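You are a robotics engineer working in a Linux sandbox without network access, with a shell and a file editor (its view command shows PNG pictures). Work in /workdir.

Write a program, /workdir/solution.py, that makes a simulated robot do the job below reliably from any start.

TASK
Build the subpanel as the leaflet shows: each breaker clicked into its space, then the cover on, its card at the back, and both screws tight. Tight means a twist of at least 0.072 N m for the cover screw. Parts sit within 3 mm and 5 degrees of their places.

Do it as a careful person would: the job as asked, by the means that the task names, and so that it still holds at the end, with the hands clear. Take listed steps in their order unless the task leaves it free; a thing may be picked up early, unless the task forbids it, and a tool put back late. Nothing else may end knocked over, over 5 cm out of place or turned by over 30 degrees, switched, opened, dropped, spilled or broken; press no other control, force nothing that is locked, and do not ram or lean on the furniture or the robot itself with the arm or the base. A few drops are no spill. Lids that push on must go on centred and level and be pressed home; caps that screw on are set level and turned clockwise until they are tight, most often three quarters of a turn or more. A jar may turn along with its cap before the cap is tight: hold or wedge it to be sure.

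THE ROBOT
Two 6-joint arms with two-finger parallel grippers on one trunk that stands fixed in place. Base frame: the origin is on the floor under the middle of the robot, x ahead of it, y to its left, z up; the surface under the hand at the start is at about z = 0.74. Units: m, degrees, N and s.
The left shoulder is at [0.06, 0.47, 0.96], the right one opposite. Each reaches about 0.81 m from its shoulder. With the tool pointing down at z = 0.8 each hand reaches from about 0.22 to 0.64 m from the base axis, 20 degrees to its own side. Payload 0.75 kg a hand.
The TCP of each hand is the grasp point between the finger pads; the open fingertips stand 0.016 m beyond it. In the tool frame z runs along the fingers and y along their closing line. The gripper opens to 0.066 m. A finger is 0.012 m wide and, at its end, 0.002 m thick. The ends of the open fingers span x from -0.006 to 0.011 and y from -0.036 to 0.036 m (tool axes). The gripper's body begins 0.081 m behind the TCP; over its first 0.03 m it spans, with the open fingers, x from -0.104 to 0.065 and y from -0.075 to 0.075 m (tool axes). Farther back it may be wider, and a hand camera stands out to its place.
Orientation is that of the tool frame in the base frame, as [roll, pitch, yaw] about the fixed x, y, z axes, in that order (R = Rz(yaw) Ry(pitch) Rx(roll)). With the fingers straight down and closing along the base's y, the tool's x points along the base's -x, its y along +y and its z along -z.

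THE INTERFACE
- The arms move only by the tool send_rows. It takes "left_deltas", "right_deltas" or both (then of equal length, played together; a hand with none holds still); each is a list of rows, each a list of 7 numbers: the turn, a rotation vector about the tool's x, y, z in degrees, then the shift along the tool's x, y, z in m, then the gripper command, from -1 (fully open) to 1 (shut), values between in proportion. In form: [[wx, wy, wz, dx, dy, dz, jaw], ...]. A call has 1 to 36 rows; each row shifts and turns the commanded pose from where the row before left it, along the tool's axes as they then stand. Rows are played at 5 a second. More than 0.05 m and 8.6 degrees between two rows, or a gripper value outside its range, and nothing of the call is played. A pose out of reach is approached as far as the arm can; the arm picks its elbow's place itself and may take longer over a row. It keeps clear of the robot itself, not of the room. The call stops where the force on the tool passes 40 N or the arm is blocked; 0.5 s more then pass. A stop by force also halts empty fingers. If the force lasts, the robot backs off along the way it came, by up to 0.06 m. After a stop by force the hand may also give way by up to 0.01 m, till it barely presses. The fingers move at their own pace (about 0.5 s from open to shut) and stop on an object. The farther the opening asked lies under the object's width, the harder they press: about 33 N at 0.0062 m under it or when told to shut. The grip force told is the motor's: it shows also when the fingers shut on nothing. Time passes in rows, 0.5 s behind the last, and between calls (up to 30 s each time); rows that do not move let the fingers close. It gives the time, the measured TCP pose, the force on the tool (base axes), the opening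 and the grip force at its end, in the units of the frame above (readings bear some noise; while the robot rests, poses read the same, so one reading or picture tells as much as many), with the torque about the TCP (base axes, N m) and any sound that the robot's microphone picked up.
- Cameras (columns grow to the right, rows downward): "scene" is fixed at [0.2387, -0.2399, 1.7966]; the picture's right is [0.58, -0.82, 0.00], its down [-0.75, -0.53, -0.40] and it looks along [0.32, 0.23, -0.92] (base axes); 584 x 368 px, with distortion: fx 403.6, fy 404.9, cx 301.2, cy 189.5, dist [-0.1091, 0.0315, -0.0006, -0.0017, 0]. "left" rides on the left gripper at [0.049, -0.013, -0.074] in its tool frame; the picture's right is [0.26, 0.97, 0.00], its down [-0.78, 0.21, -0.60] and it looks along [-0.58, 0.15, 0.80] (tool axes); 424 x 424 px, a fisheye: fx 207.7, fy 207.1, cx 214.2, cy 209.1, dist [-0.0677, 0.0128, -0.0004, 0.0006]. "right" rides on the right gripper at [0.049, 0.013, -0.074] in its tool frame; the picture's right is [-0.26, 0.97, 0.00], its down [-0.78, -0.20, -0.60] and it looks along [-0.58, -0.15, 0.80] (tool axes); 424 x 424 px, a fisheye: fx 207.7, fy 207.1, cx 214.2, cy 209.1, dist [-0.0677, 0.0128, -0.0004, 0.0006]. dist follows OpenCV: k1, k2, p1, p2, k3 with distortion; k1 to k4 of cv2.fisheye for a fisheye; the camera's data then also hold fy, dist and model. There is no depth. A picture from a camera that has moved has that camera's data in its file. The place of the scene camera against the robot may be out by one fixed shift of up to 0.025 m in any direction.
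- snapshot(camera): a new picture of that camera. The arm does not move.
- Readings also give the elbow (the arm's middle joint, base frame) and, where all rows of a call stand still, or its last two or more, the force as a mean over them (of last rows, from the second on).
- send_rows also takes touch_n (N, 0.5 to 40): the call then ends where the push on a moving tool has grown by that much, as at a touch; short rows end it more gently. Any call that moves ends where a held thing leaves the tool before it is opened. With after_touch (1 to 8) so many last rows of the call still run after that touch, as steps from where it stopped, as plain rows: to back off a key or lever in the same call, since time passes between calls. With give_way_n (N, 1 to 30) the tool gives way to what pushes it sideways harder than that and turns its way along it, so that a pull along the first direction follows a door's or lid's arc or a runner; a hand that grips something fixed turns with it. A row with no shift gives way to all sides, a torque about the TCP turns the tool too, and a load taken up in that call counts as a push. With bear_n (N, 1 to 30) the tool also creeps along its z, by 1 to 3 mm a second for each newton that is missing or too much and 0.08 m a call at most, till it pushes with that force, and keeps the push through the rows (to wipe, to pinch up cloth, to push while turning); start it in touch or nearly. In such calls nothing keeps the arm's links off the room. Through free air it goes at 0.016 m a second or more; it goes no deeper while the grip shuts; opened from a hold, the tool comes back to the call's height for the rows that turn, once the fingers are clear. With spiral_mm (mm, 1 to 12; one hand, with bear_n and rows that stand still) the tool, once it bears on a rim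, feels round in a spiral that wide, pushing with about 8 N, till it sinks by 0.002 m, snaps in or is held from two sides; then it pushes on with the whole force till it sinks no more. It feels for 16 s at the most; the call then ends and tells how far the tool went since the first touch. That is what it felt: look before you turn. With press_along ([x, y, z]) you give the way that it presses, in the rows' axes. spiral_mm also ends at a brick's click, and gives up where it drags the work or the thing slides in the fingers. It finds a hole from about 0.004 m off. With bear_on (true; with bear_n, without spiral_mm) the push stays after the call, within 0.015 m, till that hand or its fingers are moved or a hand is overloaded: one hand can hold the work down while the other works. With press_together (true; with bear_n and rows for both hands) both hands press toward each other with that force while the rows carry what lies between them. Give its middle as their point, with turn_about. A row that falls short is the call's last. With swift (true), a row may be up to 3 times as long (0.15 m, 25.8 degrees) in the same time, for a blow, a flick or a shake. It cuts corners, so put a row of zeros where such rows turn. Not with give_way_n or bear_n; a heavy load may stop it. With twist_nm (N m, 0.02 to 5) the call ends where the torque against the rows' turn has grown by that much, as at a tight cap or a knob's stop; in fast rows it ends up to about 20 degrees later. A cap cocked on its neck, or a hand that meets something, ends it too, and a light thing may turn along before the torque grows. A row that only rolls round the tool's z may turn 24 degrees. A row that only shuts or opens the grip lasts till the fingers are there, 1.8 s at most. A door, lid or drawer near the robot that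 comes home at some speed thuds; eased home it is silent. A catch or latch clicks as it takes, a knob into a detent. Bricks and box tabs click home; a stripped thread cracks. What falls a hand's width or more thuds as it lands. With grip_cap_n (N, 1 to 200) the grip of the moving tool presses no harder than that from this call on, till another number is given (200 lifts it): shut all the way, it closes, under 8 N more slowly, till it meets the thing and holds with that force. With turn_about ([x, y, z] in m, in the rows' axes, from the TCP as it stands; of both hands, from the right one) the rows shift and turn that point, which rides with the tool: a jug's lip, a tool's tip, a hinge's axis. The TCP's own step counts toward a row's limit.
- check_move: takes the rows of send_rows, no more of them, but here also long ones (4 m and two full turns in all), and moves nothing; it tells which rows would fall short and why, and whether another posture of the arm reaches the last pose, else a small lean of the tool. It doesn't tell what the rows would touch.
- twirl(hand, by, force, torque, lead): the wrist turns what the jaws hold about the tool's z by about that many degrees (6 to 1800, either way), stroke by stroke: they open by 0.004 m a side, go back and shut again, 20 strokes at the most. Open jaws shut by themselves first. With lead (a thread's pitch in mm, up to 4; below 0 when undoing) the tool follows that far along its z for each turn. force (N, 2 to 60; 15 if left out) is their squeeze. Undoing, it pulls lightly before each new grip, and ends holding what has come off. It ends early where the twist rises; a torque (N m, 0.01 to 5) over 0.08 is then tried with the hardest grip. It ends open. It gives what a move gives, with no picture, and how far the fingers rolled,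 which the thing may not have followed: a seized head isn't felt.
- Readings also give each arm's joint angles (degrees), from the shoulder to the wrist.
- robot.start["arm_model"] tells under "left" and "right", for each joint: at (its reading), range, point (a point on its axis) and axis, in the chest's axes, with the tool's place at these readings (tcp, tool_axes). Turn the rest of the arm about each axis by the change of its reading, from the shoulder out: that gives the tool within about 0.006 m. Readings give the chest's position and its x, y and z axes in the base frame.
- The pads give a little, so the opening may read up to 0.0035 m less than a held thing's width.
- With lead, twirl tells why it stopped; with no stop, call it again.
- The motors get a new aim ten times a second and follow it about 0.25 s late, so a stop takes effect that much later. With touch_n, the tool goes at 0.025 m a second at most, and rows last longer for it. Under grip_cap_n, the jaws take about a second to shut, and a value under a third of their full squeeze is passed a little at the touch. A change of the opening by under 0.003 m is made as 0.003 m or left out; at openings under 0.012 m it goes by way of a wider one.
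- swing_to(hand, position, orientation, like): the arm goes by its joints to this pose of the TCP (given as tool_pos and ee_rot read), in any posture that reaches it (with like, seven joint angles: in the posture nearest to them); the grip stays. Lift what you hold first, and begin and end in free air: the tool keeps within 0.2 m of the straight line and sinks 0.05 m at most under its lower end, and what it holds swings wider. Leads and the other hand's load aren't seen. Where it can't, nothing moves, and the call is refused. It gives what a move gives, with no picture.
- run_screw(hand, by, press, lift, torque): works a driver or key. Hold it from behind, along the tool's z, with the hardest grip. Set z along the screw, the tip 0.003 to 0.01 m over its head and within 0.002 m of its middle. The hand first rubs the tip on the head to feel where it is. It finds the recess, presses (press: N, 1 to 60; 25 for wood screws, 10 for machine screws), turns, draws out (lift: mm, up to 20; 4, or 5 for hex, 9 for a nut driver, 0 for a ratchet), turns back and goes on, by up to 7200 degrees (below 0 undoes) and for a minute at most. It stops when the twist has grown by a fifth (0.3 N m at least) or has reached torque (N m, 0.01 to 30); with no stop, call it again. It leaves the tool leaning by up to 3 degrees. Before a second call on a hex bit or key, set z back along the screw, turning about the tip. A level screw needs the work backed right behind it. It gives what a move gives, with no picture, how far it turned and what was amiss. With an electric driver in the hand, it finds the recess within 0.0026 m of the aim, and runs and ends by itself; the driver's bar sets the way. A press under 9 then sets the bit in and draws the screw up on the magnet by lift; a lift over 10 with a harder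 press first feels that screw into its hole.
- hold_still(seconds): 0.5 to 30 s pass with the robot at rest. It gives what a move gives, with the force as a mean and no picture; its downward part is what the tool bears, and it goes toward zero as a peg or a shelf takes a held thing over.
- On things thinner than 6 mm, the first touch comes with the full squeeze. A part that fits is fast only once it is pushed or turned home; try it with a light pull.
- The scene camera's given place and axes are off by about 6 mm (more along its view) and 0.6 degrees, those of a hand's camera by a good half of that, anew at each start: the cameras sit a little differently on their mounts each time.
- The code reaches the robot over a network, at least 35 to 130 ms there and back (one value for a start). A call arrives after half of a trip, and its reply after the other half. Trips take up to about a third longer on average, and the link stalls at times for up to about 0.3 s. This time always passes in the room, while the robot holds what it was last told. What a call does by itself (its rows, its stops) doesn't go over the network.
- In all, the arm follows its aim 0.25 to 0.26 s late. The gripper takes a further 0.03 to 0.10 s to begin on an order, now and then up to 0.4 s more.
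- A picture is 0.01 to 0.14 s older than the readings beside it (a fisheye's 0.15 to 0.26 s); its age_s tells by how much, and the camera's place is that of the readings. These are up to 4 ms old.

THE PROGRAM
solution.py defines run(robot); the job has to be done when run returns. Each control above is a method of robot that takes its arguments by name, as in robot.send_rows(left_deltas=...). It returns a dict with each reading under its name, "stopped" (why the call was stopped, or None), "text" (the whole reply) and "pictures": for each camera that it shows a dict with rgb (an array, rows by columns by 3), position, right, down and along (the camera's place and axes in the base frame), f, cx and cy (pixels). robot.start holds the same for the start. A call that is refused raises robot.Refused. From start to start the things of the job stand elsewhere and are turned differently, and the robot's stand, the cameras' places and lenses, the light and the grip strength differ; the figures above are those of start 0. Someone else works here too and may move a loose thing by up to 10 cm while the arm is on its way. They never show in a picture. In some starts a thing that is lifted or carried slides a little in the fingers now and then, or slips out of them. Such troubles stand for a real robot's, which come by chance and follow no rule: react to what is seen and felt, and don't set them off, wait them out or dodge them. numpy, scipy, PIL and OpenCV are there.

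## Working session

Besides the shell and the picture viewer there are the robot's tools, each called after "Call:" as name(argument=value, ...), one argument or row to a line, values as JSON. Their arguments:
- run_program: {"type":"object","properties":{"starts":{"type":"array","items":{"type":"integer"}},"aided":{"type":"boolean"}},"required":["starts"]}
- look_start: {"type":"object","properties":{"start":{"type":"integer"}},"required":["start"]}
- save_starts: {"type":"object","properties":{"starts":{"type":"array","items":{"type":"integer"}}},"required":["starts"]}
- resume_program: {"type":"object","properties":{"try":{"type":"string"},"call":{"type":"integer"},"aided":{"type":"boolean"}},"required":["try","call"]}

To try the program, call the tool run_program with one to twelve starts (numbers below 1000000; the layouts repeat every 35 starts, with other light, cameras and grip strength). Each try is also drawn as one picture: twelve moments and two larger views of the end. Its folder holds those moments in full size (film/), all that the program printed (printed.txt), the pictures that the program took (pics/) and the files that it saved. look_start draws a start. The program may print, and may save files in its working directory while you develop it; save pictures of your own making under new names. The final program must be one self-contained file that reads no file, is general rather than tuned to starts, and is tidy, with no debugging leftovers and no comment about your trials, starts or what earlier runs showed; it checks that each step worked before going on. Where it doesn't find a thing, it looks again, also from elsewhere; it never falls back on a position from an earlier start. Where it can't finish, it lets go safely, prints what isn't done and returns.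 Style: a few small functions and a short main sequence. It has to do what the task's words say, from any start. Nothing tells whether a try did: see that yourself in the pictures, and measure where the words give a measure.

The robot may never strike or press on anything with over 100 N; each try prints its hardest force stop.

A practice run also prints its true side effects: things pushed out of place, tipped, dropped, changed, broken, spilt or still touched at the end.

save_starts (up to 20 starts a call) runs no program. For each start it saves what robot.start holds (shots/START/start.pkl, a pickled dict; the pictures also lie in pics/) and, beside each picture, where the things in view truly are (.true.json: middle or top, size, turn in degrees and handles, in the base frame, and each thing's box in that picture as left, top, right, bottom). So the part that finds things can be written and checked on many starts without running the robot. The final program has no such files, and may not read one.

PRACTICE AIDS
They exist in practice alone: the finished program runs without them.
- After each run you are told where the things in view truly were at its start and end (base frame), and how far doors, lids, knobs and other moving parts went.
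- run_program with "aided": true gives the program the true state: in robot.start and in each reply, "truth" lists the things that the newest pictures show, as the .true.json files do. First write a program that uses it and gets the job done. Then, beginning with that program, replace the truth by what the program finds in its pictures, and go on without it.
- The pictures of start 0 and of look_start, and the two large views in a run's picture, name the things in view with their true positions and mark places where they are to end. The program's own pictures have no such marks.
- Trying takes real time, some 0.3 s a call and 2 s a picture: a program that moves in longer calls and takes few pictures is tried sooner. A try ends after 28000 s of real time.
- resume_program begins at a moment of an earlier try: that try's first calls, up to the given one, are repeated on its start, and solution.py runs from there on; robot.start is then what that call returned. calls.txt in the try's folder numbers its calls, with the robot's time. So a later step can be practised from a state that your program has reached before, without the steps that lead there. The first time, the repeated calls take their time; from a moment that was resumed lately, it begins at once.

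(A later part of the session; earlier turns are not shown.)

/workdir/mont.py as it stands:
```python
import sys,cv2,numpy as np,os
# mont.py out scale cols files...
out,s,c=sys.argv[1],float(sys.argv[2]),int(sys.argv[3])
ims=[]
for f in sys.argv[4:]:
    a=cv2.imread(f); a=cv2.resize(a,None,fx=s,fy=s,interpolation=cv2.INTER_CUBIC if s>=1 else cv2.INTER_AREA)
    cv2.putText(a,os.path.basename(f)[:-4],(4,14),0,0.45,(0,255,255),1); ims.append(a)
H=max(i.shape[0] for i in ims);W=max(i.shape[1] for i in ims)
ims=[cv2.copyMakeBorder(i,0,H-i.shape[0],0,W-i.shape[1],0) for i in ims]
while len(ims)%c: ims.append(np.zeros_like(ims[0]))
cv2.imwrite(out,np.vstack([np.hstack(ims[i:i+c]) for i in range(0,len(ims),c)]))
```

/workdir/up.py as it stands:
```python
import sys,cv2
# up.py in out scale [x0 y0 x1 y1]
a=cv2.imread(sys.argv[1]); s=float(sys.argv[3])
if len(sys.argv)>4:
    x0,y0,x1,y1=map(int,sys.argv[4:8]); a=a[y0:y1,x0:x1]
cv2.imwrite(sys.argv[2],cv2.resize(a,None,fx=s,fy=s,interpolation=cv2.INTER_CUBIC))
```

View /workdir/v/a.png

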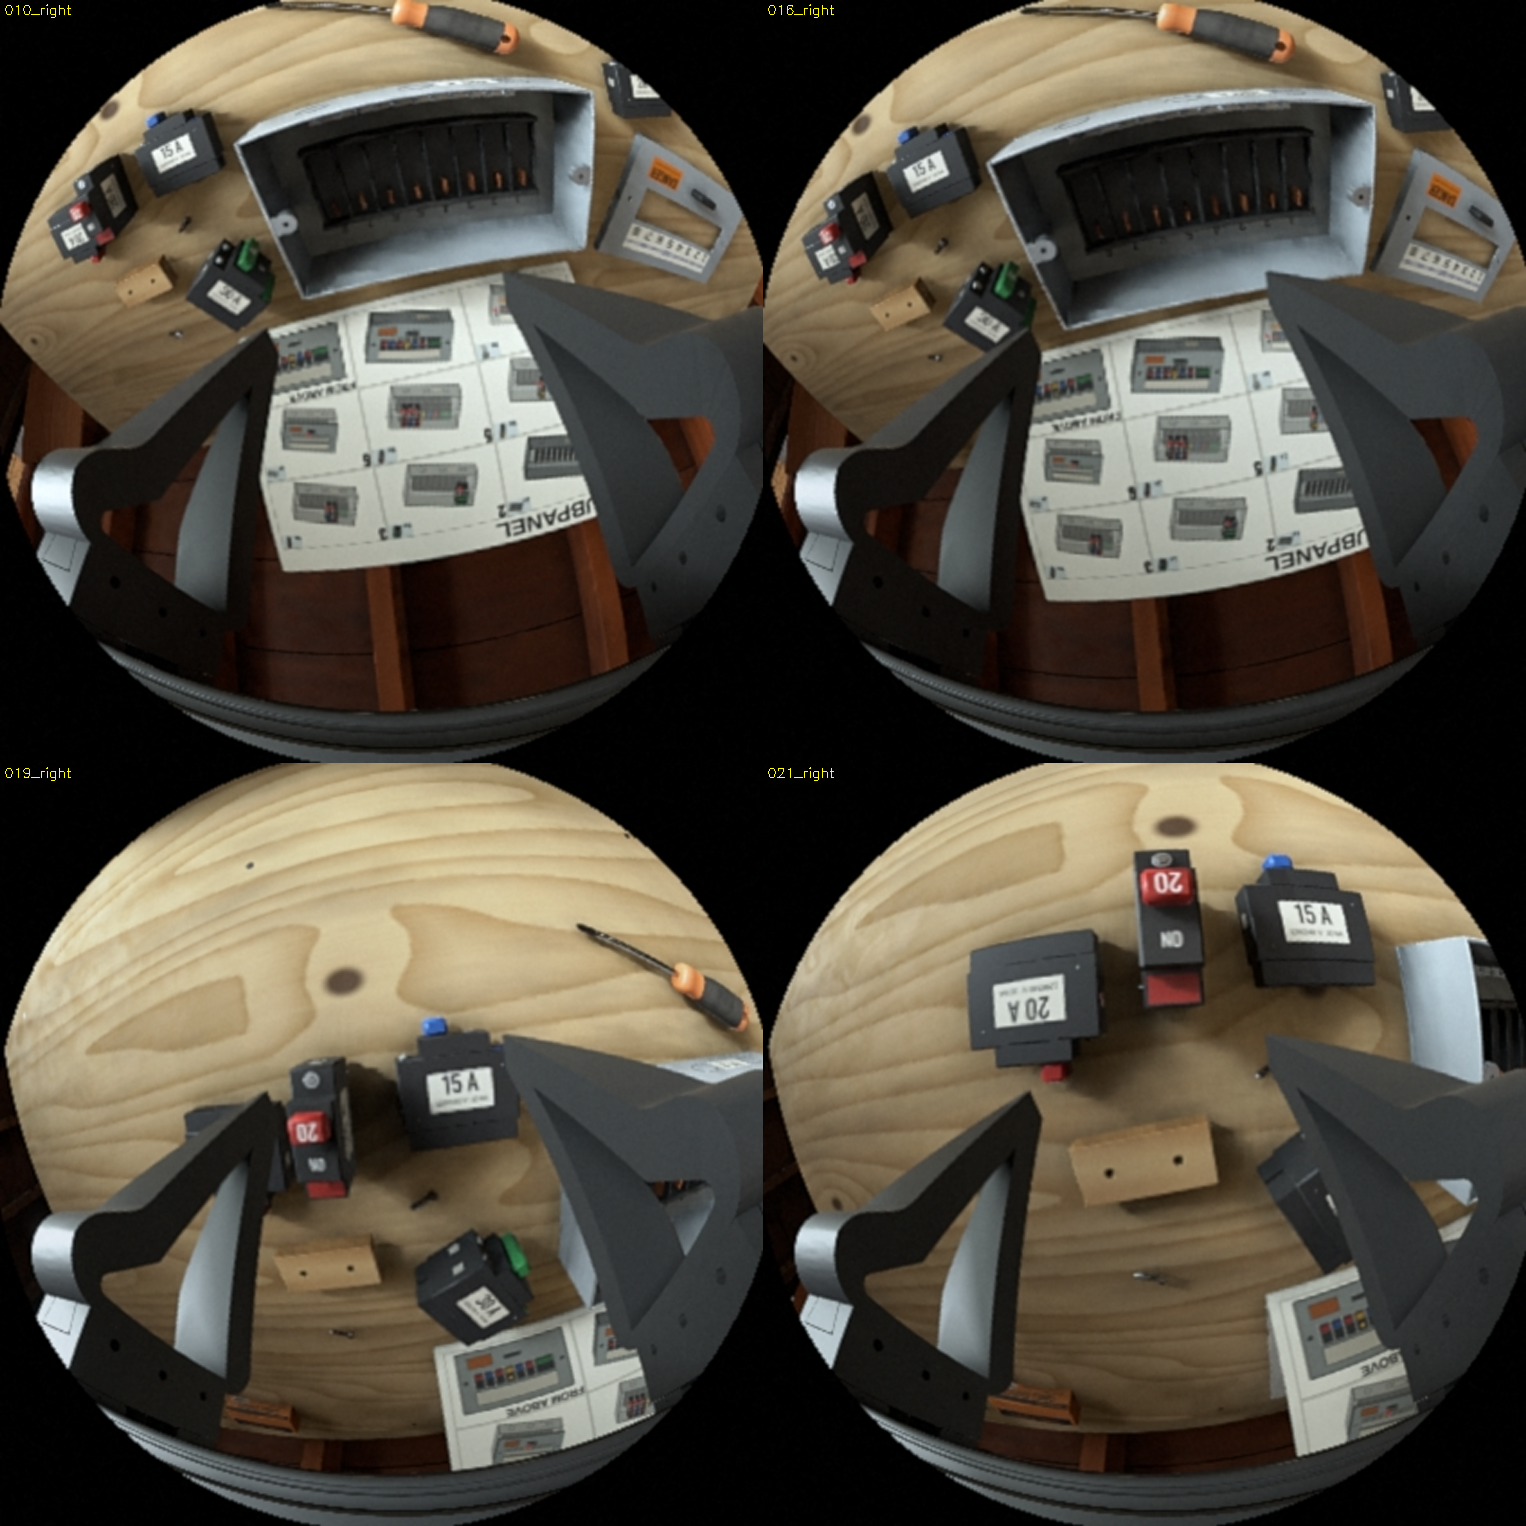

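View /workdir/runs/004_start0/film.png

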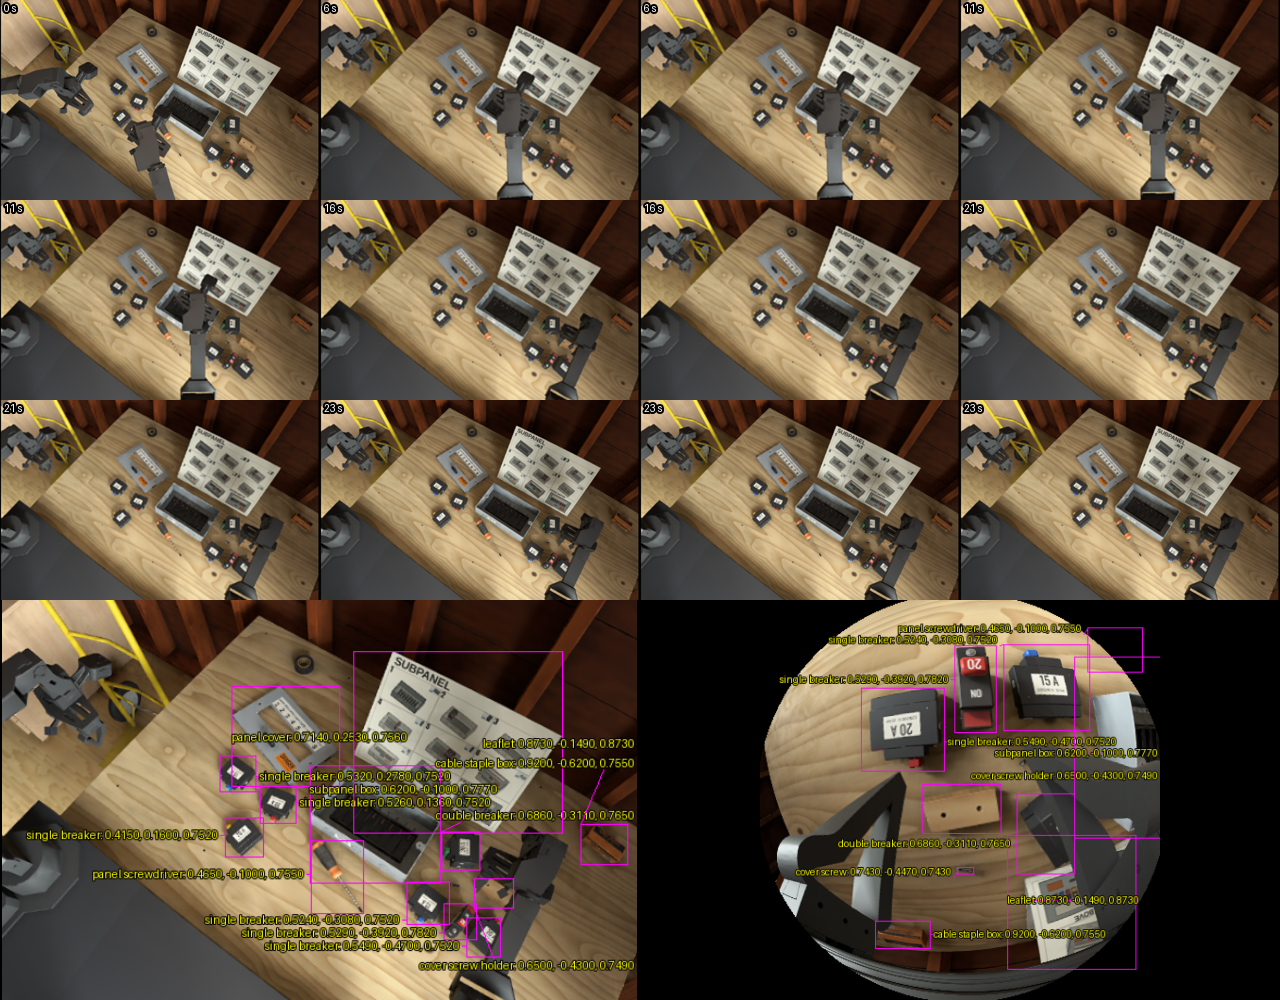

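```bash
cd /workdir; python3 - <<'E'
import pickle,numpy as np
from scipy.spatial.transform import Rotation as Rot
np.set_printoptions(precision=4,suppress=True,linewidth=150)
def poe(m,q):
    T=np.eye(4)
    for i in range(7):
        if i==2: continue
        a=np.array(m['axis'][i]);a/=np.linalg.norm(a);p=np.array(m['point'][i])
        R=Rot.from_rotvec(a*np.radians(q[i]-m['at'][i])).as_matrix()
        A=np.eye(4);A[:3,:3]=R;A[:3,3]=p-R@p;T=T@A
    return T
for s in [0,5]:
  st=pickle.load(open(f'shots/{s}/start.pkl','rb'))
  for h in ['left','right']:
    m=st['arm_model'][h]
    q=np.zeros(7)
    print(h)
    for i in [0,1,3,4,5,6]:
        qq=np.array(m['at']);qq[:i]=0
        T=poe(m,qq); print(i,T[:3,:3]@m['axis'][i],T[:3,:3]@m['point'][i]+T[:3,3])
    T=poe(m,q); print(T[:3,:3]@m['tcp']+T[:3,3]); print(T[:3,:3]@np.array(m['tool_axes']).T)
st=pickle.load(open(f'shots/0/start.pkl','rb'))
L=pickle.load(open('runs/004_start0/log.pkl','rb'))
m=st['arm_model']['right']
for r in L:
    if 'right_tool_pos' in r:
        T=poe(m,r['right_joint angles']); print((T[:3,:3]@m['tcp']+T[:3,3]+[0,0,.96]-r['right_tool_pos'])*1000, r['right_contact_force'])
E
python3 -c "import torch" ; python3 -c "import numba"; python3 -c "import sklearn"; python3 -c "import matplotlib"; which gcc g++ cc; pip list 2>/dev/null
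```

```text
left
0 [ 0.  0. -1.] [ 0.06   0.47  -0.048]
1 [-0.  1.  0.] [0.06 0.47 0.  ]
3 [-0.  1.  0.] [0.1195 0.47   0.3   ]
4 [-0. -0. -1.] [0.1195 0.47   0.5   ]
5 [-0.0001  1.     -0.    ] [0.1195 0.47   0.6001]
6 [ 0.0001  0.0001 -1.    ] [0.1196 0.47   0.7049]
[0.1195 0.47   0.7998]
[[ 1.      0.0007 -0.0009]
 [-0.0007  1.     -0.    ]
 [ 0.0009  0.      1.    ]]
right
0 [0. 0. 1.] [ 0.06   -0.47   -0.0481]
1 [0.0001 1.     0.    ] [ 0.06 -0.47  0.  ]
3 [ 0.0001  1.     -0.    ] [ 0.1196 -0.47    0.3   ]
4 [0.     0.0001 1.    ] [ 0.1196 -0.47    0.4999]
5 [ 0.0001  1.     -0.    ] [ 0.1197 -0.47    0.5999]
6 [ 0. -0.  1.] [ 0.1196 -0.4699  0.7046]
[ 0.1195 -0.47    0.7996]
[[ 1.     -0.0007 -0.0008]
 [ 0.0007  1.     -0.    ]
 [ 0.0008  0.      1.    ]]
left
0 [ 0.  0. -1.] [ 0.06   0.47  -0.048]
1 [0.0001 1.     0.    ] [ 0.06  0.47 -0.  ]
3 [ 0.0001  1.     -0.    ] [0.1196 0.47   0.2999]
4 [-0.0001  0.     -1.    ] [0.1195 0.47   0.5   ]
5 [0.0001 0.9999 0.    ] [0.1196 0.47   0.5999]
6 [-0.      0.0001 -1.    ] [0.1195 0.47   0.7046]
[0.1194 0.47   0.7996]
[[ 1.      0.0009 -0.0008]
 [-0.001   1.     -0.0001]
 [ 0.0008  0.0001  1.    ]]
right
0 [0. 0. 1.] [ 0.06   -0.47   -0.0481]
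1 [0.     0.9999 0.    ] [ 0.06 -0.47  0.  ]
3 [0.     0.9999 0.    ] [ 0.1196 -0.47    0.3001]
4 [0.     0.     0.9999] [ 0.1197 -0.47    0.5   ]
5 [ 0.0001  0.9999 -0.    ] [ 0.1197 -0.47    0.6   ]
6 [-0.  0.  1.] [ 0.1197 -0.47    0.7047]
[ 0.1196 -0.47    0.7997]
[[ 1.     -0.0007 -0.0008]
 [ 0.0007  1.      0.    ]
 [ 0.0007 -0.      1.    ]]
[-0.0576 -0.1387 -0.4771] [1.6, 3.5, 2.0]
[-0.0219  0.239  -0.5882] [-2.9, -2.4, 1.0]
[-0.2944  0.3226 -0.4432] [-4.0, -2.4, -0.9]
[-0.3132  0.2114  0.389 ] [-2.1, -1.4, -0.5]
[-0.0624  0.4205 -0.3687] [-2.1, -1.4, 0.0]
[ 0.3108 -0.4999 -0.3745] [-1.5, -1.3, 0.3]
[ 0.3422 -0.4666 -0.6287] [1.9, 1.9, -2.1]
[ 0.1438 -0.5633 -0.5699] [4.2, 2.5, -0.7]
[ 0.1272 -0.4842  0.3281] [8.1, 1.5, 0.1]
[-0.1239 -0.2999 -0.3773] [-4.1, 0.6, 0.1]Traceback (most recent call last):
  File "<string>", line 1, in <module>
    import torch
ModuleNotFoundError: No module named 'torch'
Traceback (most recent call last):
  File "<string>", line 1, in <module>
    import numba
ModuleNotFoundError: No module named 'numba'
Traceback (most recent call last):
  File "<string>", line 1, in <module>
    import sklearn
ModuleNotFoundError: No module named 'sklearn'
Traceback (most recent call last):
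  File "<string>", line 1, in <module>
    import matplotlib
ModuleNotFoundError: No module named 'matplotlib'
which: no gcc in (/usr/local/sbin:/usr/local/bin:/usr/sbin:/usr/bin:/sbin:/bin)
which: no g++ in (/usr/local/sbin:/usr/local/bin:/usr/sbin:/usr/bin:/sbin:/bin)
which: no cc in (/usr/local/sbin:/usr/local/bin:/usr/sbin:/usr/bin:/sbin:/bin)
```

```bash
cd /workdir; cat > lib.py <<'E'
import numpy as np, cv2, pickle, time
from scipy.spatial.transform import Rotation as Rot
np.set_printoptions(precision=4,suppress=True,linewidth=170)
def rx(a): return Rot.from_euler('x',a,degrees=True).as_matrix()
def ry(a): return Rot.from_euler('y',a,degrees=True).as_matrix()
def rz(a): return Rot.from_euler('z',a,degrees=True).as_matrix()
def unit(v): v=np.asarray(v,float); return v/np.linalg.norm(v)
def T(R=np.eye(3),p=(0,0,0)):
    M=np.eye(4);M[:3,:3]=R;M[:3,3]=p;return M
inv=np.linalg.inv
def rotvec(R): return Rot.from_matrix(R).as_rotvec(degrees=True)
def expr(v): return Rot.from_rotvec(v,degrees=True).as_matrix()
SH={'left':np.array([.06,.47,.96]),'right':np.array([.06,-.47,.96])}
SG={'left':np.array([-1,1,1,-1,1,-1]),'right':np.ones(6)}
L1=np.hypot(.0595,.3);A1=np.degrees(np.arctan2(.0595,.3));L2=.3;L3=.1997
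def joints(r,h): return np.array(r[h+'_joint angles'])[[0,1,3,4,5,6]]*SG[h]
def fk(h,q):
    R=rz(q[0])@ry(q[1]);p=SH[h]+R@[.0595,0,.3]
    R=R@ry(q[2]);p=p+R[:,2]*L2
    R=R@rz(q[3])@ry(q[4])@rz(q[5])
    return T(R,p+R[:,2]*L3)
def ik(h,M,near=None):
    w=M[:3,3]-M[:3,2]*L3-SH[h];d=np.linalg.norm(w)
    c=(d*d-L1*L1-L2*L2)/(2*L1*L2)
    if abs(c)>1: return None
    b=np.arccos(c);q1=np.degrees(np.arctan2(w[1],w[0]))
    q2=np.degrees(np.arctan2(np.hypot(w[0],w[1]),w[2])-np.arctan2(L2*np.sin(b),L1+L2*np.cos(b)))-A1
    q3=np.degrees(b)+A1
    e=Rot.from_matrix((rz(q1)@ry(q2+q3)).T@M[:3,:3]).as_euler('ZYZ',degrees=True)
    s=[np.array([q1,q2,q3,*e]),np.array([q1,q2,q3,(e[0]+360)%360-180,-e[1],(e[2]+360)%360-180])]
    ref=np.array([0,0,0,0,60,0]) if near is None else near
    return min(s,key=lambda q:np.abs(q-ref)[3:5].sum())
def stretch(h,M): return np.linalg.norm(M[:3,3]-M[:3,2]*L3-SH[h])
def pose(r,h): return T(Rot.from_euler('xyz',r[h+'_ee_rot'],degrees=True).as_matrix(),r[h+'_tool_pos'])
def tool(p,az=0,lean=0,roll=0):
    """tool at p, leaning by lean deg so that it points toward azimuth az"""
    return T(rz(az)@ry(-lean)@np.diag([-1.,1,-1])@rz(roll),p)
def azim(h,p): return np.degrees(np.arctan2(p[1]-SH[h][1],p[0]-SH[h][0]))
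def rows(A,B,jaw,step=0.03,turn=7):
    rv=rotvec(A[:3,:3].T@B[:3,:3]);d=B[:3,3]-A[:3,3]
    n=int(max(1,np.ceil(np.linalg.norm(d)/step),np.ceil(np.linalg.norm(rv)/turn)))
    out=[];R=A[:3,:3]
    for i in range(n):
        out.append([float(x) for x in [*(rv/n),*(R.T@d/n),jaw]]); R=R@expr(rv/n)
    return out
def campose(pic): return T(np.array([pic['right'],pic['down'],pic['along']]).T,pic['position'])
def project(pic,C,P):
    Q=(np.asarray(P,float)-C[:3,3])@C[:3,:3];k=pic['dist']
    if pic['model']=='fisheye':
        r=np.hypot(Q[...,0],Q[...,1])+1e-12;t=np.arctan2(r,Q[...,2]);t2=t*t
        s=t*(1+t2*(k[0]+t2*(k[1]+t2*(k[2]+t2*k[3]))))/r;x,y=Q[...,0]*s,Q[...,1]*s
    else:
        a,b=Q[...,0]/Q[...,2],Q[...,1]/Q[...,2];r2=a*a+b*b;s=1+r2*(k[0]+r2*(k[1]+r2*k[4]))
        x=a*s+2*k[2]*a*b+k[3]*(r2+2*a*a);y=b*s+k[2]*(r2+2*b*b)+2*k[3]*a*b
    return np.stack([x*pic['f']+pic['cx'],y*pic['fy']+pic['cy']],-1)
def rays(pic,uv):
    uv=np.asarray(uv,float);x=(uv[...,0]-pic['cx'])/pic['f'];y=(uv[...,1]-pic['cy'])/pic['fy'];k=pic['dist']
    if pic['model']=='fisheye':
        d=np.hypot(x,y)+1e-12;t=d.copy()
        for _ in range(12):
            t2=t*t;t=d/(1+t2*(k[0]+t2*(k[1]+t2*(k[2]+t2*k[3]))))
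        return np.stack([x/d*np.sin(t),y/d*np.sin(t),np.cos(t)],-1)
    a,b=x.copy(),y.copy()
    for _ in range(12):
        r2=a*a+b*b;s=1+r2*(k[0]+r2*(k[1]+r2*k[4]))
        a,b=(x-2*k[2]*a*b-k[3]*(r2+2*a*a))/s,(y-k[2]*(r2+2*b*b)-2*k[3]*a*b)/s
    v=np.stack([a,b,np.ones_like(a)],-1);return v/np.linalg.norm(v,axis=-1,keepdims=True)
def warp(pic,C,M,x0,x1,y0,y1,res):
    """view of the plane z=0 of frame M; x to the right, y up"""
    X,Y=np.meshgrid(np.arange(x0,x1,res),np.arange(y1,y0,-res))
    P=X[...,None]*M[:3,0]+Y[...,None]*M[:3,1]+M[:3,3]
    uv=project(pic,C,P).astype(np.float32)
    return cv2.remap(pic['rgb'],uv[...,0],uv[...,1],cv2.INTER_CUBIC)
class Dev:
    def __init__(s,robot):
        s.robot=robot;s.r=robot.start;s.log=[];s.jaw={'left':-1,'right':-1}
    def pose(s,h): return pose(s.r,h)
    def send(s,h,rs,**k):
        while rs:
            s.r=s.robot.send_rows(**{h+'_deltas':rs[:36]},**k);rs=rs[36:]
            s.log.append(('send',h,s.r))
        extra=[l for l in s.r['text'].split('\n') if not l.startswith(('t:','left_','right_','chest','left joints','right joints'))]
        if extra: print('   !',extra)
        return s.r
    def go(s,h,M,jaw=None,step=.03,**k):
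        if jaw is not None: s.jaw[h]=jaw
        s.send(h,rows(s.pose(h),M,s.jaw[h],step),**k);P=s.pose(h)
        print(h,M[:3,3],'err',((P[:3,3]-M[:3,3])*1e3).round(1),rotvec(P[:3,:3]@M[:3,:3].T).round(1),'F',s.r[h+'_contact_force'],'w',s.r[h+'_width'],'st %.3f'%stretch(h,M),s.r['stopped'] or '')
    def snap(s,c,tag=''):
        p=s.robot.snapshot(camera=c);s.log.append(('snap',c,p,s.r,tag));return p['pictures'][c]
    def truth(s,name):
        return [t for t in s.r.get('truth',[]) if t['name']==name]
    def save(s): pickle.dump(s.log,open('log.pkl','wb'))
E
cat > solution.py <<'E'
import sys; sys.path.insert(0,'/workdir')
from lib import *
def run(robot):
    d=Dev(robot);h='right'
    d.go('left',tool([0.35,0.45,1.05]))
    d.go(h,tool([.45,-.25,1.0],10,20))
    # leaflet
    for p,le in [([.66,-.24,1.03],40),([.69,-.26,.97],40),([.70,-.26,.91],40),([.70,-.18,.93],45),([.68,-.08,.96],55),([.68,-.05,.91],60)]:
        M=tool(p,azim(h,p),le);print(ik(h,M))
        d.go(h,M);d.robot.hold_still(seconds=.5);d.snap(h)
    d.go(h,tool([.45,-.25,.95],10,20))
    print('steps')
    for ax in [3,4,5]:
      for sg in [1,-1]:
        for i in range(8):
            row=[0,0,0,0,0,0,-1];row[ax]=.002*sg
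            r=d.send(h,[row]);print(ax,sg,r['right_tool_pos'],r['right_ee_rot'],r['right_joint angles'],r['right_contact_force'])
    # push the box's right wall
    d.go(h,tool([.57,-.26,.87],20,20),jaw=1)
    d.go(h,tool([.57,-.26,.80],20,20))
    d.snap('scene')
    d.go(h,tool([.57,-.20,.80],20,20),step=.005,touch_n=20)
    d.snap('scene');d.snap(h)
    d.go(h,tool([.57,-.26,.80],20,20))
    d.go(h,tool([.57,-.26,.9],20,20))
    d.save()
E
```

```text
(no output)
```

Call:
run_program(
  starts=[3],
  aided=true,
)

```text
start 3: the program ran to its end; ended at 72 s after 77 calls; force stops 0; side effects: none; picture: runs/005_start3/film.png
truly, at the start (base frame, m): panel cover middle [0.741, 0.255, 0.756], turned -93.0 degrees; double breaker middle [0.613, -0.279, 0.765], turned -103.0 degrees; single breaker middle [0.351, 0.072, 0.752], turned 170.0 degrees; single breaker middle [0.318, -0.172, 0.752], turned 159.0 degrees; single breaker middle [0.577, 0.188, 0.752], turned 107.0 degrees; single breaker middle [0.449, -0.383, 0.752], turned -173.0 degrees; single breaker middle [0.4, 0.312, 0.752], turned 80.0 degrees; single breaker middle [0.437, -0.539, 0.752], turned -62.0 degrees; panel screwdriver middle [0.417, -0.093, 0.755], turned -91.0 degrees; subpanel box middle [0.57, -0.1, 0.777], turned -90.0 degrees
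truly, at the end (base frame, m): panel cover middle [0.741, 0.255, 0.756], turned -93.0 degrees; double breaker middle [0.614, -0.279, 0.765], turned -103.0 degrees; single breaker middle [0.351, 0.072, 0.752], turned 170.0 degrees; single breaker middle [0.318, -0.172, 0.752], turned 159.0 degrees; single breaker middle [0.577, 0.188, 0.752], turned 107.0 degrees; single breaker middle [0.449, -0.383, 0.752], turned -173.0 degrees; single breaker middle [0.4, 0.312, 0.752], turned 80.0 degrees; single breaker middle [0.437, -0.539, 0.752], turned -62.0 degrees; cover screw middle [0.664, -0.437, 0.76], turned -102.0 degrees; cover screw middle [0.584, -0.418, 0.743], turned -43.0 degrees; subpanel box middle [0.571, -0.099, 0.777], turned -90.0 degrees; cover screw holder middle [0.66, -0.457, 0.749], turned -102.0 degrees; leaflet middle [0.805, -0.138, 0.873], turned -84.0 degrees; panel screwdriver middle [0.417, -0.093, 0.755], turned -91.0 degrees
3, -0.2478, 0.9418] [179.6, 20.3, -170.0] [32.8, 9.6, 0.0, 103.3, -9.8, 48.6, 28.0] [1.6, 1.4, 1.7]
5 1 [0.452, -0.2474, 0.9417] [179.5, 20.5, -170.0] [32.8, 9.6, 0.0, 103.3, -9.8, 48.3, 28.0] [0.4, 1.3, 1.7]
5 1 [0.4529, -0.2475, 0.9414] [179.4, 20.7, -170.0] [32.7, 9.6, 0.0, 103.4, -9.8, 48.0, 28.0] [1.3, 0.8, 3.1]
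5 1 [0.4537, -0.2476, 0.9408] [179.3, 20.8, -170.1] [32.7, 9.7, 0.0, 103.5, -9.8, 47.7, 28.0] [0.4, 1.5, 3.1]
5 1 [0.4541, -0.2477, 0.9377] [179.4, 20.6, -170.1] [32.6, 10.1, 0.0, 103.5, -9.8, 47.5, 28.0] [-1.9, -0.2, 2.4]
5 1 [0.4552, -0.2469, 0.936] [179.3, 20.7, -170.1] [32.6, 10.4, 0.0, 103.5, -9.8, 47.1, 28.0] [-0.1, 1.0, 2.1]
5 1 [0.4556, -0.247, 0.9333] [179.4, 20.6, -170.1] [32.6, 10.7, 0.0, 103.5, -9.8, 46.9, 28.0] [-0.7, -1.0, 1.3]
5 -1 [0.4556, -0.2471, 0.9331] [179.4, 20.6, -170.0] [32.6, 10.7, 0.0, 103.5, -9.9, 46.9, 28.0] [-1.4, -0.4, 0.6]
5 -1 [0.4555, -0.2472, 0.9329] [179.4, 20.5, -170.0] [32.6, 10.7, 0.0, 103.6, -9.9, 46.9, 28.0] [1.1, 0.1, 0.3]
5 -1 [0.4547, -0.2478, 0.9326] [179.5, 20.3, -170.0] [32.6, 10.7, 0.0, 103.6, -9.9, 47.2, 28.0] [0.2, 0.2, 0.6]
5 -1 [0.4535, -0.2487, 0.9323] [179.7, 19.9, -170.0] [32.6, 10.7, 0.0, 103.6, -9.9, 47.6, 28.0] [0.8, 0.9, -0.3]
5 -1 [0.453, -0.2488, 0.9321] [179.8, 19.7, -170.0] [32.6, 10.7, 0.0, 103.6, -9.9, 47.8, 28.0] [1.8, 0.3, -0.4]
5 -1 [0.4522, -0.2492, 0.9319] [179.9, 19.5, -170.0] [32.6, 10.7, 0.0, 103.6, -9.9, 48.0, 28.0] [3.4, 1.3, -2.2]
5 -1 [0.4514, -0.2495, 0.9316] [-179.9, 19.3, -170.0] [32.6, 10.7, 0.0, 103.6, -9.9, 48.3, 28.0] [3.8, 1.9, -1.8]
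5 -1 [0.4506, -0.2502, 0.9317] [-179.8, 19.0, -169.9] [32.6, 10.7, 0.0, 103.6, -9.8, 48.6, 28.0] [0.9, 0.5, -2.4]
right [ 0.57 -0.26  0.87] err [-2.2  1.2 15.9] [ 0.8 -1.   0.2] F [-6.8, -2.5, 0.3] w 0.0 st 0.493 
right [ 0.57 -0.26  0.8 ] err [5.2 2.6 5.2] [ 0.4 -0.5 -0.1] F [2.7, -0.2, 2.7] w 0.0 st 0.484 
   ! ["stopped in row 7 (right hand): the force on the tool changed by as much as was asked; the commanded pose now lies on the row's line, as far along as the tool got"]
right [ 0.57 -0.2   0.8 ] err [  4.9 -51.9  -0.2] [-0.3  0.4 -1.1] F [5.6, 2.1, 1.2] w 0.0 st 0.510 stopped in row 7 (right hand): the force on the tool changed by as much as was asked; the commanded pose now lies on the row's line, as far along as the tool got
right [ 0.57 -0.26  0.8 ] err [ -3.9  -0.4 -13.2] [-0.7  1.1  0. ] F [7.9, 3.3, -3.7] w 0.0 st 0.484 
right [ 0.57 -0.26  0.9 ] err [-4.  -2.1 -4.4] [-0.2  0.5  0.1] F [-1.1, 0.7, -2.5] w 0.0 st 0.500
```

```bash
cd /workdir; head -48 runs/005_start3/printed.txt | cut -c1-170; P=runs/005_start3/pics; ls $P | grep png | tr '\n' ' '; python3 - <<'E'
import pickle,cv2
from lib import *
L=[x for x in pickle.load(open('runs/005_start3/log.pkl','rb')) if x[0]=='snap']
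ims=[cv2.resize(x[2]['pictures'][x[1]]['rgb'][::-1,::-1,::-1],None,fx=1.5,fy=1.5,interpolation=cv2.INTER_CUBIC) for x in L[:6]]
cv2.imwrite('v/a.png',np.vstack([np.hstack(ims[:3]),np.hstack(ims[3:])]))
E
```

```text
left [0.35 0.45 1.05] err [ 0.8 -1.2 -2. ] [-0.4  0.7  0. ] F [5.7, -0.8, 3.2] w 0.0661 st 0.410 
right [ 0.45 -0.25  1.  ] err [-1.7  3.8 -7.4] [-0.1  1.4 -0.1] F [5.3, 4.1, 1.0] w 0.0661 st 0.446 
[20.9735 33.2496 55.8499 -0.     50.9005  0.    ]
right [ 0.66 -0.24  1.03] err [-2.8 -6.6 13.8] [ 0.6 -0.9  0. ] F [-8.5, -2.6, -2.4] w 0.0661 st 0.560 
[18.4349 39.6448 56.1064 -0.     44.2488  0.    ]
right [ 0.69 -0.26  0.97] err [2.1 2.2 0.7] [0.3 0.2 0.2] F [-9.7, -2.4, -1.5] w 0.0661 st 0.560 
[18.166  44.6505 58.5734  0.     36.776  -0.    ]
right [ 0.7  -0.26  0.91] err [3.8 2.5 5.8] [ 0.2 -0.7  0. ] F [1.9, 0.8, 2.2] w 0.0661 st 0.555 
[24.3765 48.6241 49.5089 -0.     36.867   0.    ]
right [ 0.7  -0.18  0.93] err [-2.1 -3.3 -6.1] [-0.5  0.3 -0.3] F [-9.8, -4.9, -0.2] w 0.0661 st 0.572 
[32.1712 50.8638 44.6174 -0.     29.5188  0.    ]
right [ 0.68 -0.08  0.96] err [-0.6 -0.3 -0.1] [-0.4  0.2 -0.1] F [-10.5, -5.8, -0.6] w 0.0661 st 0.580 
[34.1145 56.5927 46.0491 -0.     17.3582  0.    ]
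right [ 0.68 -0.05  0.91] err [2.1 0.3 5.7] [ 0.3 -0.5 -0. ] F [-0.3, 0.5, 2.2] w 0.0661 st 0.578 
right [ 0.45 -0.25  0.95] err [  2.3   2.6 -18. ] [-0.2  0.5  0.6] F [4.6, 3.3, -1.4] w 0.0661 st 0.423 
steps
3 1 [0.4497, -0.2489, 0.9312] [-179.8, 19.2, -169.6] [32.8, 10.6, 0.0, 103.9, -9.9, 48.2, 27.9] [5.6, 3.5, -1.0]
3 1 [0.4481, -0.2499, 0.9317] [-179.9, 19.2, -169.8] [32.8, 10.3, 0.0, 104.2, -9.9, 48.2, 28.1] [6.0, 3.9, -1.5]
3 1 [0.446, -0.2512, 0.9304] [-179.8, 18.9, -169.8] [32.8, 10.0, 0.0, 104.7, -9.9, 48.2, 28.2] [6.4, 4.1, -0.7]
3 1 [0.4436, -0.2512, 0.9305] [-179.8, 18.9, -169.9] [33.0, 9.7, 0.0, 105.1, -10.0, 48.1, 28.4] [6.1, 3.3, -0.7]
3 1 [0.4422, -0.2515, 0.9295] [-179.8, 18.9, -169.9] [33.1, 9.5, 0.0, 105.6, -10.0, 47.9, 28.6] [5.8, 4.0, -0.3]
3 1 [0.44, -0.252, 0.9295] [-179.8, 18.9, -169.9] [33.2, 9.2, 0.0, 106.0, -10.1, 47.8, 28.7] [5.5, 3.9, -0.4]
3 1 [0.4378, -0.2526, 0.929] [-179.8, 18.9, -169.9] [33.4, 8.9, 0.0, 106.6, -10.2, 47.6, 29.0] [5.8, 3.2, -0.4]
3 1 [0.4358, -0.2526, 0.9281] [-179.8, 18.9, -169.9] [33.5, 8.7, 0.0, 107.1, -10.3, 47.4, 29.2] [6.4, 4.0, -1.2]
3 -1 [0.4356, -0.2525, 0.9282] [-179.8, 18.9, -169.9] [33.5, 8.7, 0.0, 107.1, -10.3, 47.4, 29.2] [1.8, -0.2, -2.3]
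3 -1 [0.4367, -0.2519, 0.9296] [-179.9, 19.1, -169.9] [33.5, 8.6, 0.0, 106.9, -10.3, 47.4, 29.2] [-0.9, -0.6, -3.0]
3 -1 [0.4385, -0.2509, 0.9323] [-180.0, 19.4, -169.8] [33.5, 8.6, 0.0, 106.4, -10.3, 47.6, 29.0] [-1.5, -1.8, -2.5]
3 -1 [0.4397, -0.2505, 0.9343] [-180.0, 19.6, -169.8] [33.4, 8.6, 0.0, 106.0, -10.2, 47.8, 28.9] [-3.1, -1.8, -2.4]
3 -1 [0.4422, -0.2509, 0.937] [179.9, 19.8, -169.8] [33.2, 8.6, 0.0, 105.6, -10.1, 48.0, 28.6] [-3.4, -2.9, -1.6]
3 -1 [0.4444, -0.2497, 0.9402] [179.7, 20.1, -169.9] [33.2, 8.6, 0.0, 105.0, -10.0, 48.2, 28.5] [-3.6, -1.4, -1.7]
3 -1 [0.446, -0.2497, 0.9423] [179.7, 20.2, -169.9] [33.0, 8.6, 0.0, 104.5, -9.9, 48.4, 28.2] [-3.6, -1.5, -1.4]
3 -1 [0.4483, -0.2493, 0.9449] [179.5, 20.5, -170.0] [32.9, 8.6, 0.0, 104.0, -9.9, 48.6, 28.1] [-5.5, -2.8, -0.7]
4 1 [0.4485, -0.2492, 0.9452] [179.6, 20.5, -170.0] [32.9, 8.7, 0.0, 103.9, -9.9, 48.7, 28.1] [-4.3, -2.8, -0.3]
4 1 [0.448, -0.2478, 0.9454] [179.5, 20.4, -170.0] [33.1, 8.8, 0.0, 103.7, -9.9, 48.9, 28.2] [-5.1, -4.0, -1.8]
4 1 [0.4474, -0.2457, 0.945] [179.5, 20.4, -170.0] [33.4, 8.9, 0.0, 103.6, -9.9, 48.9, 28.6] [-4.9, -3.8, -2.0]
4 1 [0.4472, -0.2432, 0.9451] [179.5, 20.4, -170.0] [33.7, 9.1, 0.0, 103.4, -10.0, 49.1, 28.9] [-5.0, -4.0, -1.0]
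4 1 [0.4466, -0.2412, 0.9455] [179.5, 20.4, -170.0] [34.0, 9.2, 0.0, 103.1, -10.1, 49.2, 29.3] [-4.7, -3.4, -0.8]
4 1 [0.4462, -0.2393, 0.9459] [179.4, 20.4, -170.1] [34.3, 9.3, 0.0, 102.9, -10.2, 49.4, 29.6] [-4.3, -4.0, -1.5]
4 1 [0.4459, -0.2374, 0.9451] [179.5, 20.4, -170.1] [34.6, 9.5, 0.0, 102.8, -10.4, 49.4, 30.0] [-4.8, -4.0, -1.6]
4 1 [0.4453, -0.2355, 0.9452] [179.5, 20.4, -170.1] [34.8, 9.6, 0.0, 102.6, -10.5, 49.4, 30.3] [-5.3, -2.9, -0.7]
4 -1 [0.4455, -0.2352, 0.9456] [179.5, 20.4, -170.0] [34.9, 9.6, 0.0, 102.5, -10.5, 49.5, 30.3] [-3.4, -2.2, 0.1]
4 -1 [0.447, -0.2374, 0.9456] [179.6, 20.4, -170.0] [34.5, 9.6, 0.0, 102.5, -10.5, 49.5, 29.9] [-0.2, 0.4, 0.0]
4 -1 [0.4478, -0.2387, 0.9456] [179.6, 20.4, -170.0] [34.3, 9.6, 0.0, 102.5, -10.4, 49.5, 29.6] [-0.1, -0.2, 1.2]
4 -1 [0.4488, -0.2403, 0.9455] [179.6, 20.3, -170.0] [34.0, 9.6, 0.0, 102.5, -10.2, 49.5, 29.2] [1.6, 2.3, 0.7]
4 -1 [0.4494, -0.2423, 0.9452] [179.7, 20.3, -169.9] [33.7, 9.6, 0.0, 102.6, -10.1, 49.5, 28.9] [1.0, 1.5, 1.7]
4 -1 [0.449, -0.2446, 0.9432] [179.8, 20.0, -169.9] [33.5, 9.6, 0.0, 102.9, -10.0, 49.5, 28.6] [2.9, 2.5, 1.0]
4 -1 [0.4498, -0.2467, 0.9424] [179.8, 19.9, -169.9] [33.1, 9.6, 0.0, 103.1, -9.9, 49.2, 28.3] [3.8, 1.9, 2.2]
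4 -1 [0.4497, -0.2483, 0.9413] [179.9, 19.8, -169.9] [32.9, 9.6, 0.0, 103.2, -9.9, 49.2, 28.1] [2.0, 3.3, 0.7]
000_left.png 000_right.png 000_scene.png 006_right.png 009_right.png 013_right.png 016_right.png 020_right.png 023_right.png 084_scene.png 086_scene.png 087_right.png 
```

View /workdir/v/a.png

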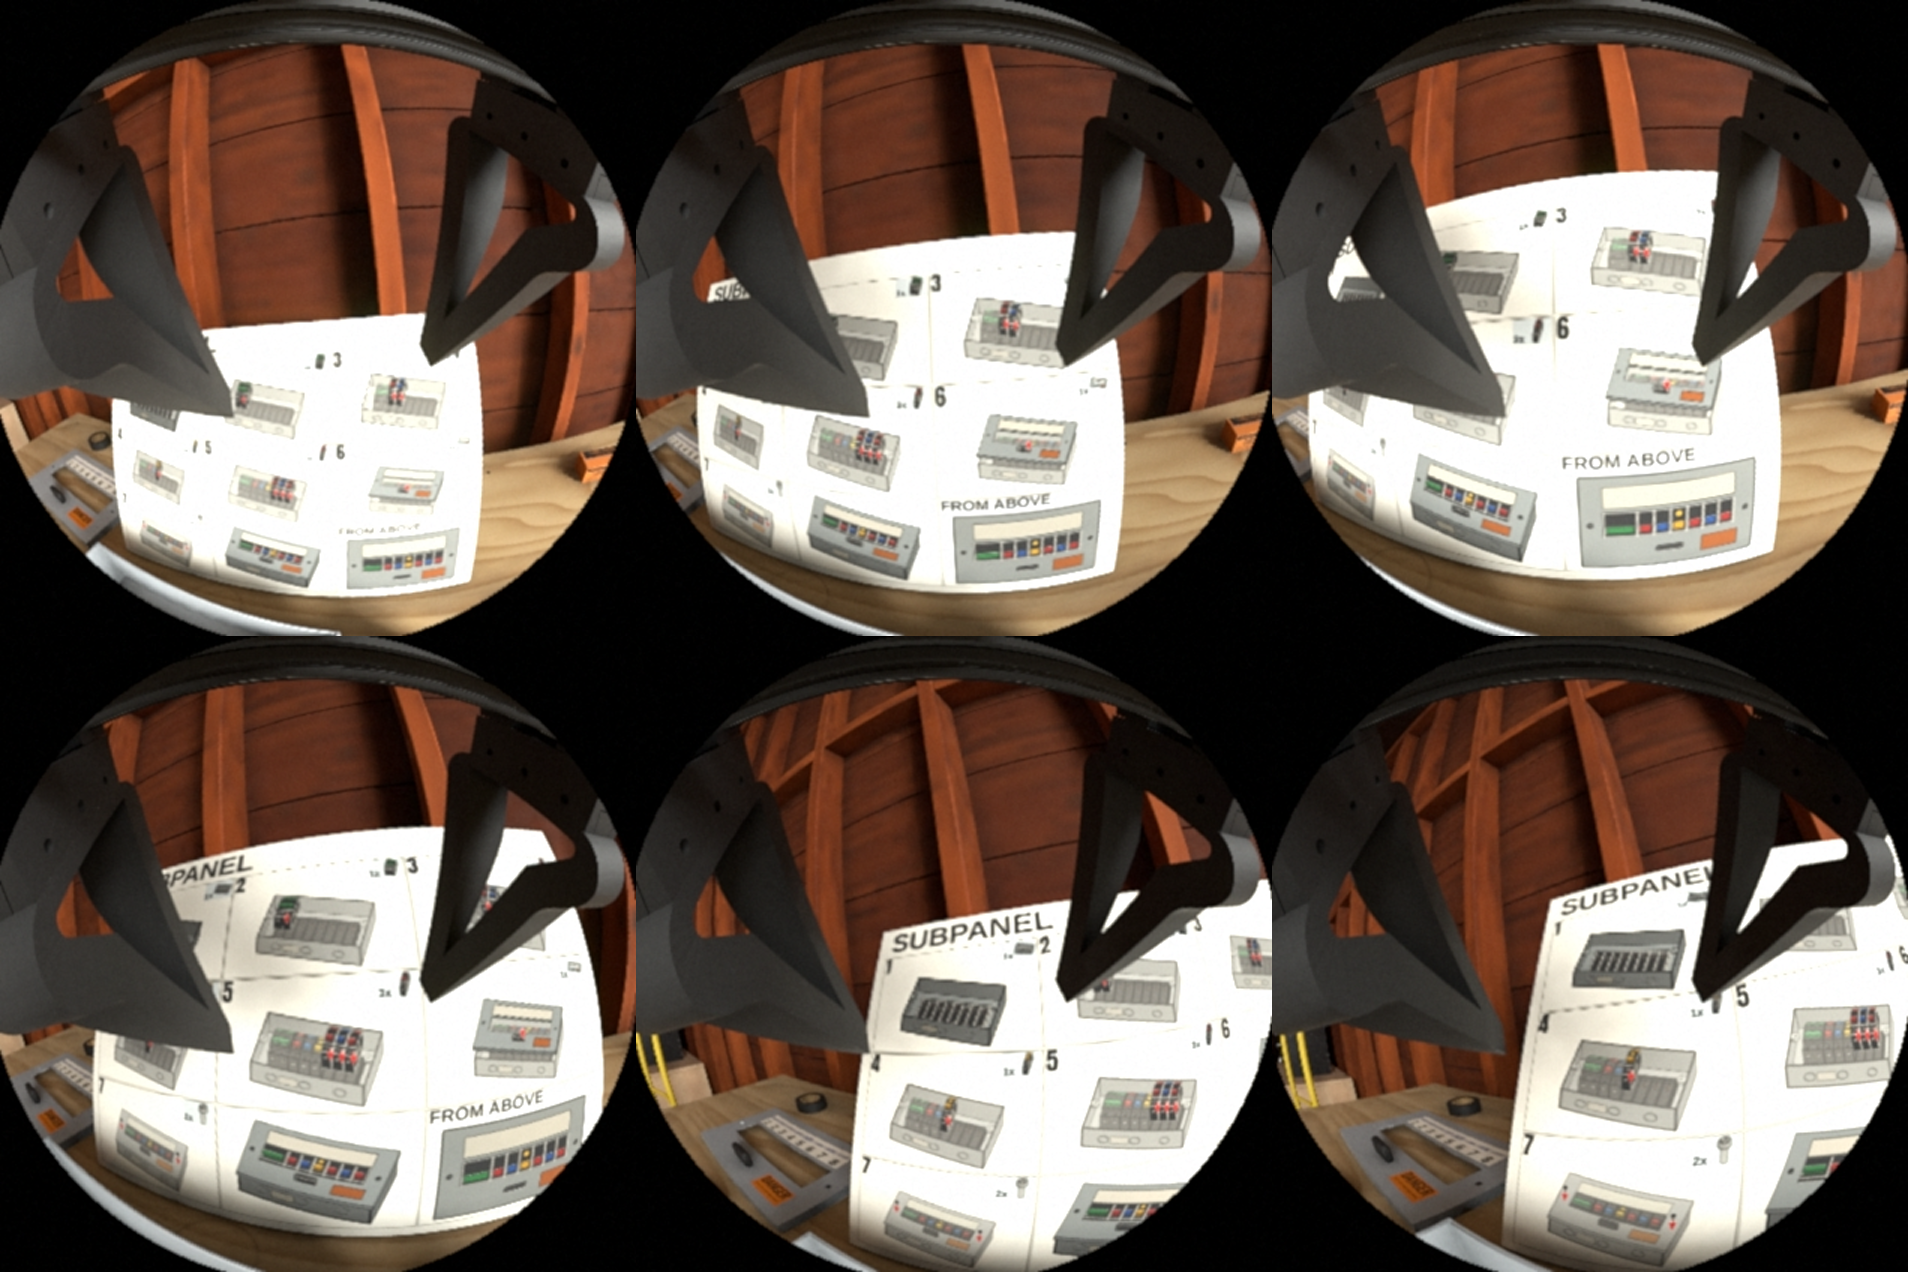

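```bash
cd /workdir
python3 - <<'E'
import re
s=open('lib.py').read()
s=s.replace("s.jaw={'left':-1,'right':-1}","s.jaw={'left':-1,'right':-1};s.cmd={h:pose(s.r,h) for h in SH}")
s=s.replace("s.send(h,rows(s.pose(h),M,s.jaw[h],step),**k);P=s.pose(h)","s.send(h,rows(s.cmd[h],M,s.jaw[h],step)+[[0,0,0,0,0,0,s.jaw[h]]]*still,**k);P=s.pose(h)\n        s.cmd[h]=P if s.r['stopped'] or 'out of reach' in s.r['text'] else M.copy()\n        s.log.append(('cmd',h,s.cmd[h]))")
s=s.replace("def go(s,h,M,jaw=None,step=.03,**k):","def go(s,h,M,jaw=None,step=.03,still=0,**k):")
open('lib.py','w').write(s)
E
cat > solution.py <<'E'
import sys; sys.path.insert(0,'/workdir')
from lib import *
def run(robot):
    d=Dev(robot);rng=np.random.default_rng(1)
    d.go('left',tool([0.25,0.6,1.05],30));d.go('right',tool([0.25,-0.6,1.05],-30));d.snap('scene')
    for h,sg in [('right',-1),('left',1)]:
        n=0;q0=None
        while n<34:
            p=[rng.uniform(.3,.56),sg*rng.uniform(-.05,.42),rng.uniform(.91,1.02)]
            M=T(expr([rng.uniform(-35,35),rng.uniform(-20,35),0])@tool(p,azim(h,p),0,rng.uniform(-110,110))[:3,:3],p)
            q=ik(h,M)
            if q is None or stretch(h,M)>.585 or not 25<q[4]<120 or abs(q[3])>70 or abs(q[5])>150: continue
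            if q0 is not None and np.abs(q-q0).max()>90: continue
            q0=q;n+=1
            d.go(h,M,still=2);d.snap(h,'a')
            if n%6==0:
                for s in [1,-1]:
                    d.go(h,fk(h,q+s*np.array([3,-3,3,4,4,5])));d.go(h,M,still=2);d.snap(h,'b')
        d.go(h,tool([.38,sg*.25,.95],0,-20))
        for j in [-1,-.6,-.2,.2,.6,1]:
            d.go(h,d.cmd[h],jaw=j,still=2);d.snap(h,'jaw')
        d.go(h,tool([0.25,sg*0.6,1.05],sg*30),jaw=-1)
    d.save()
E
```

```text
(no output)
```

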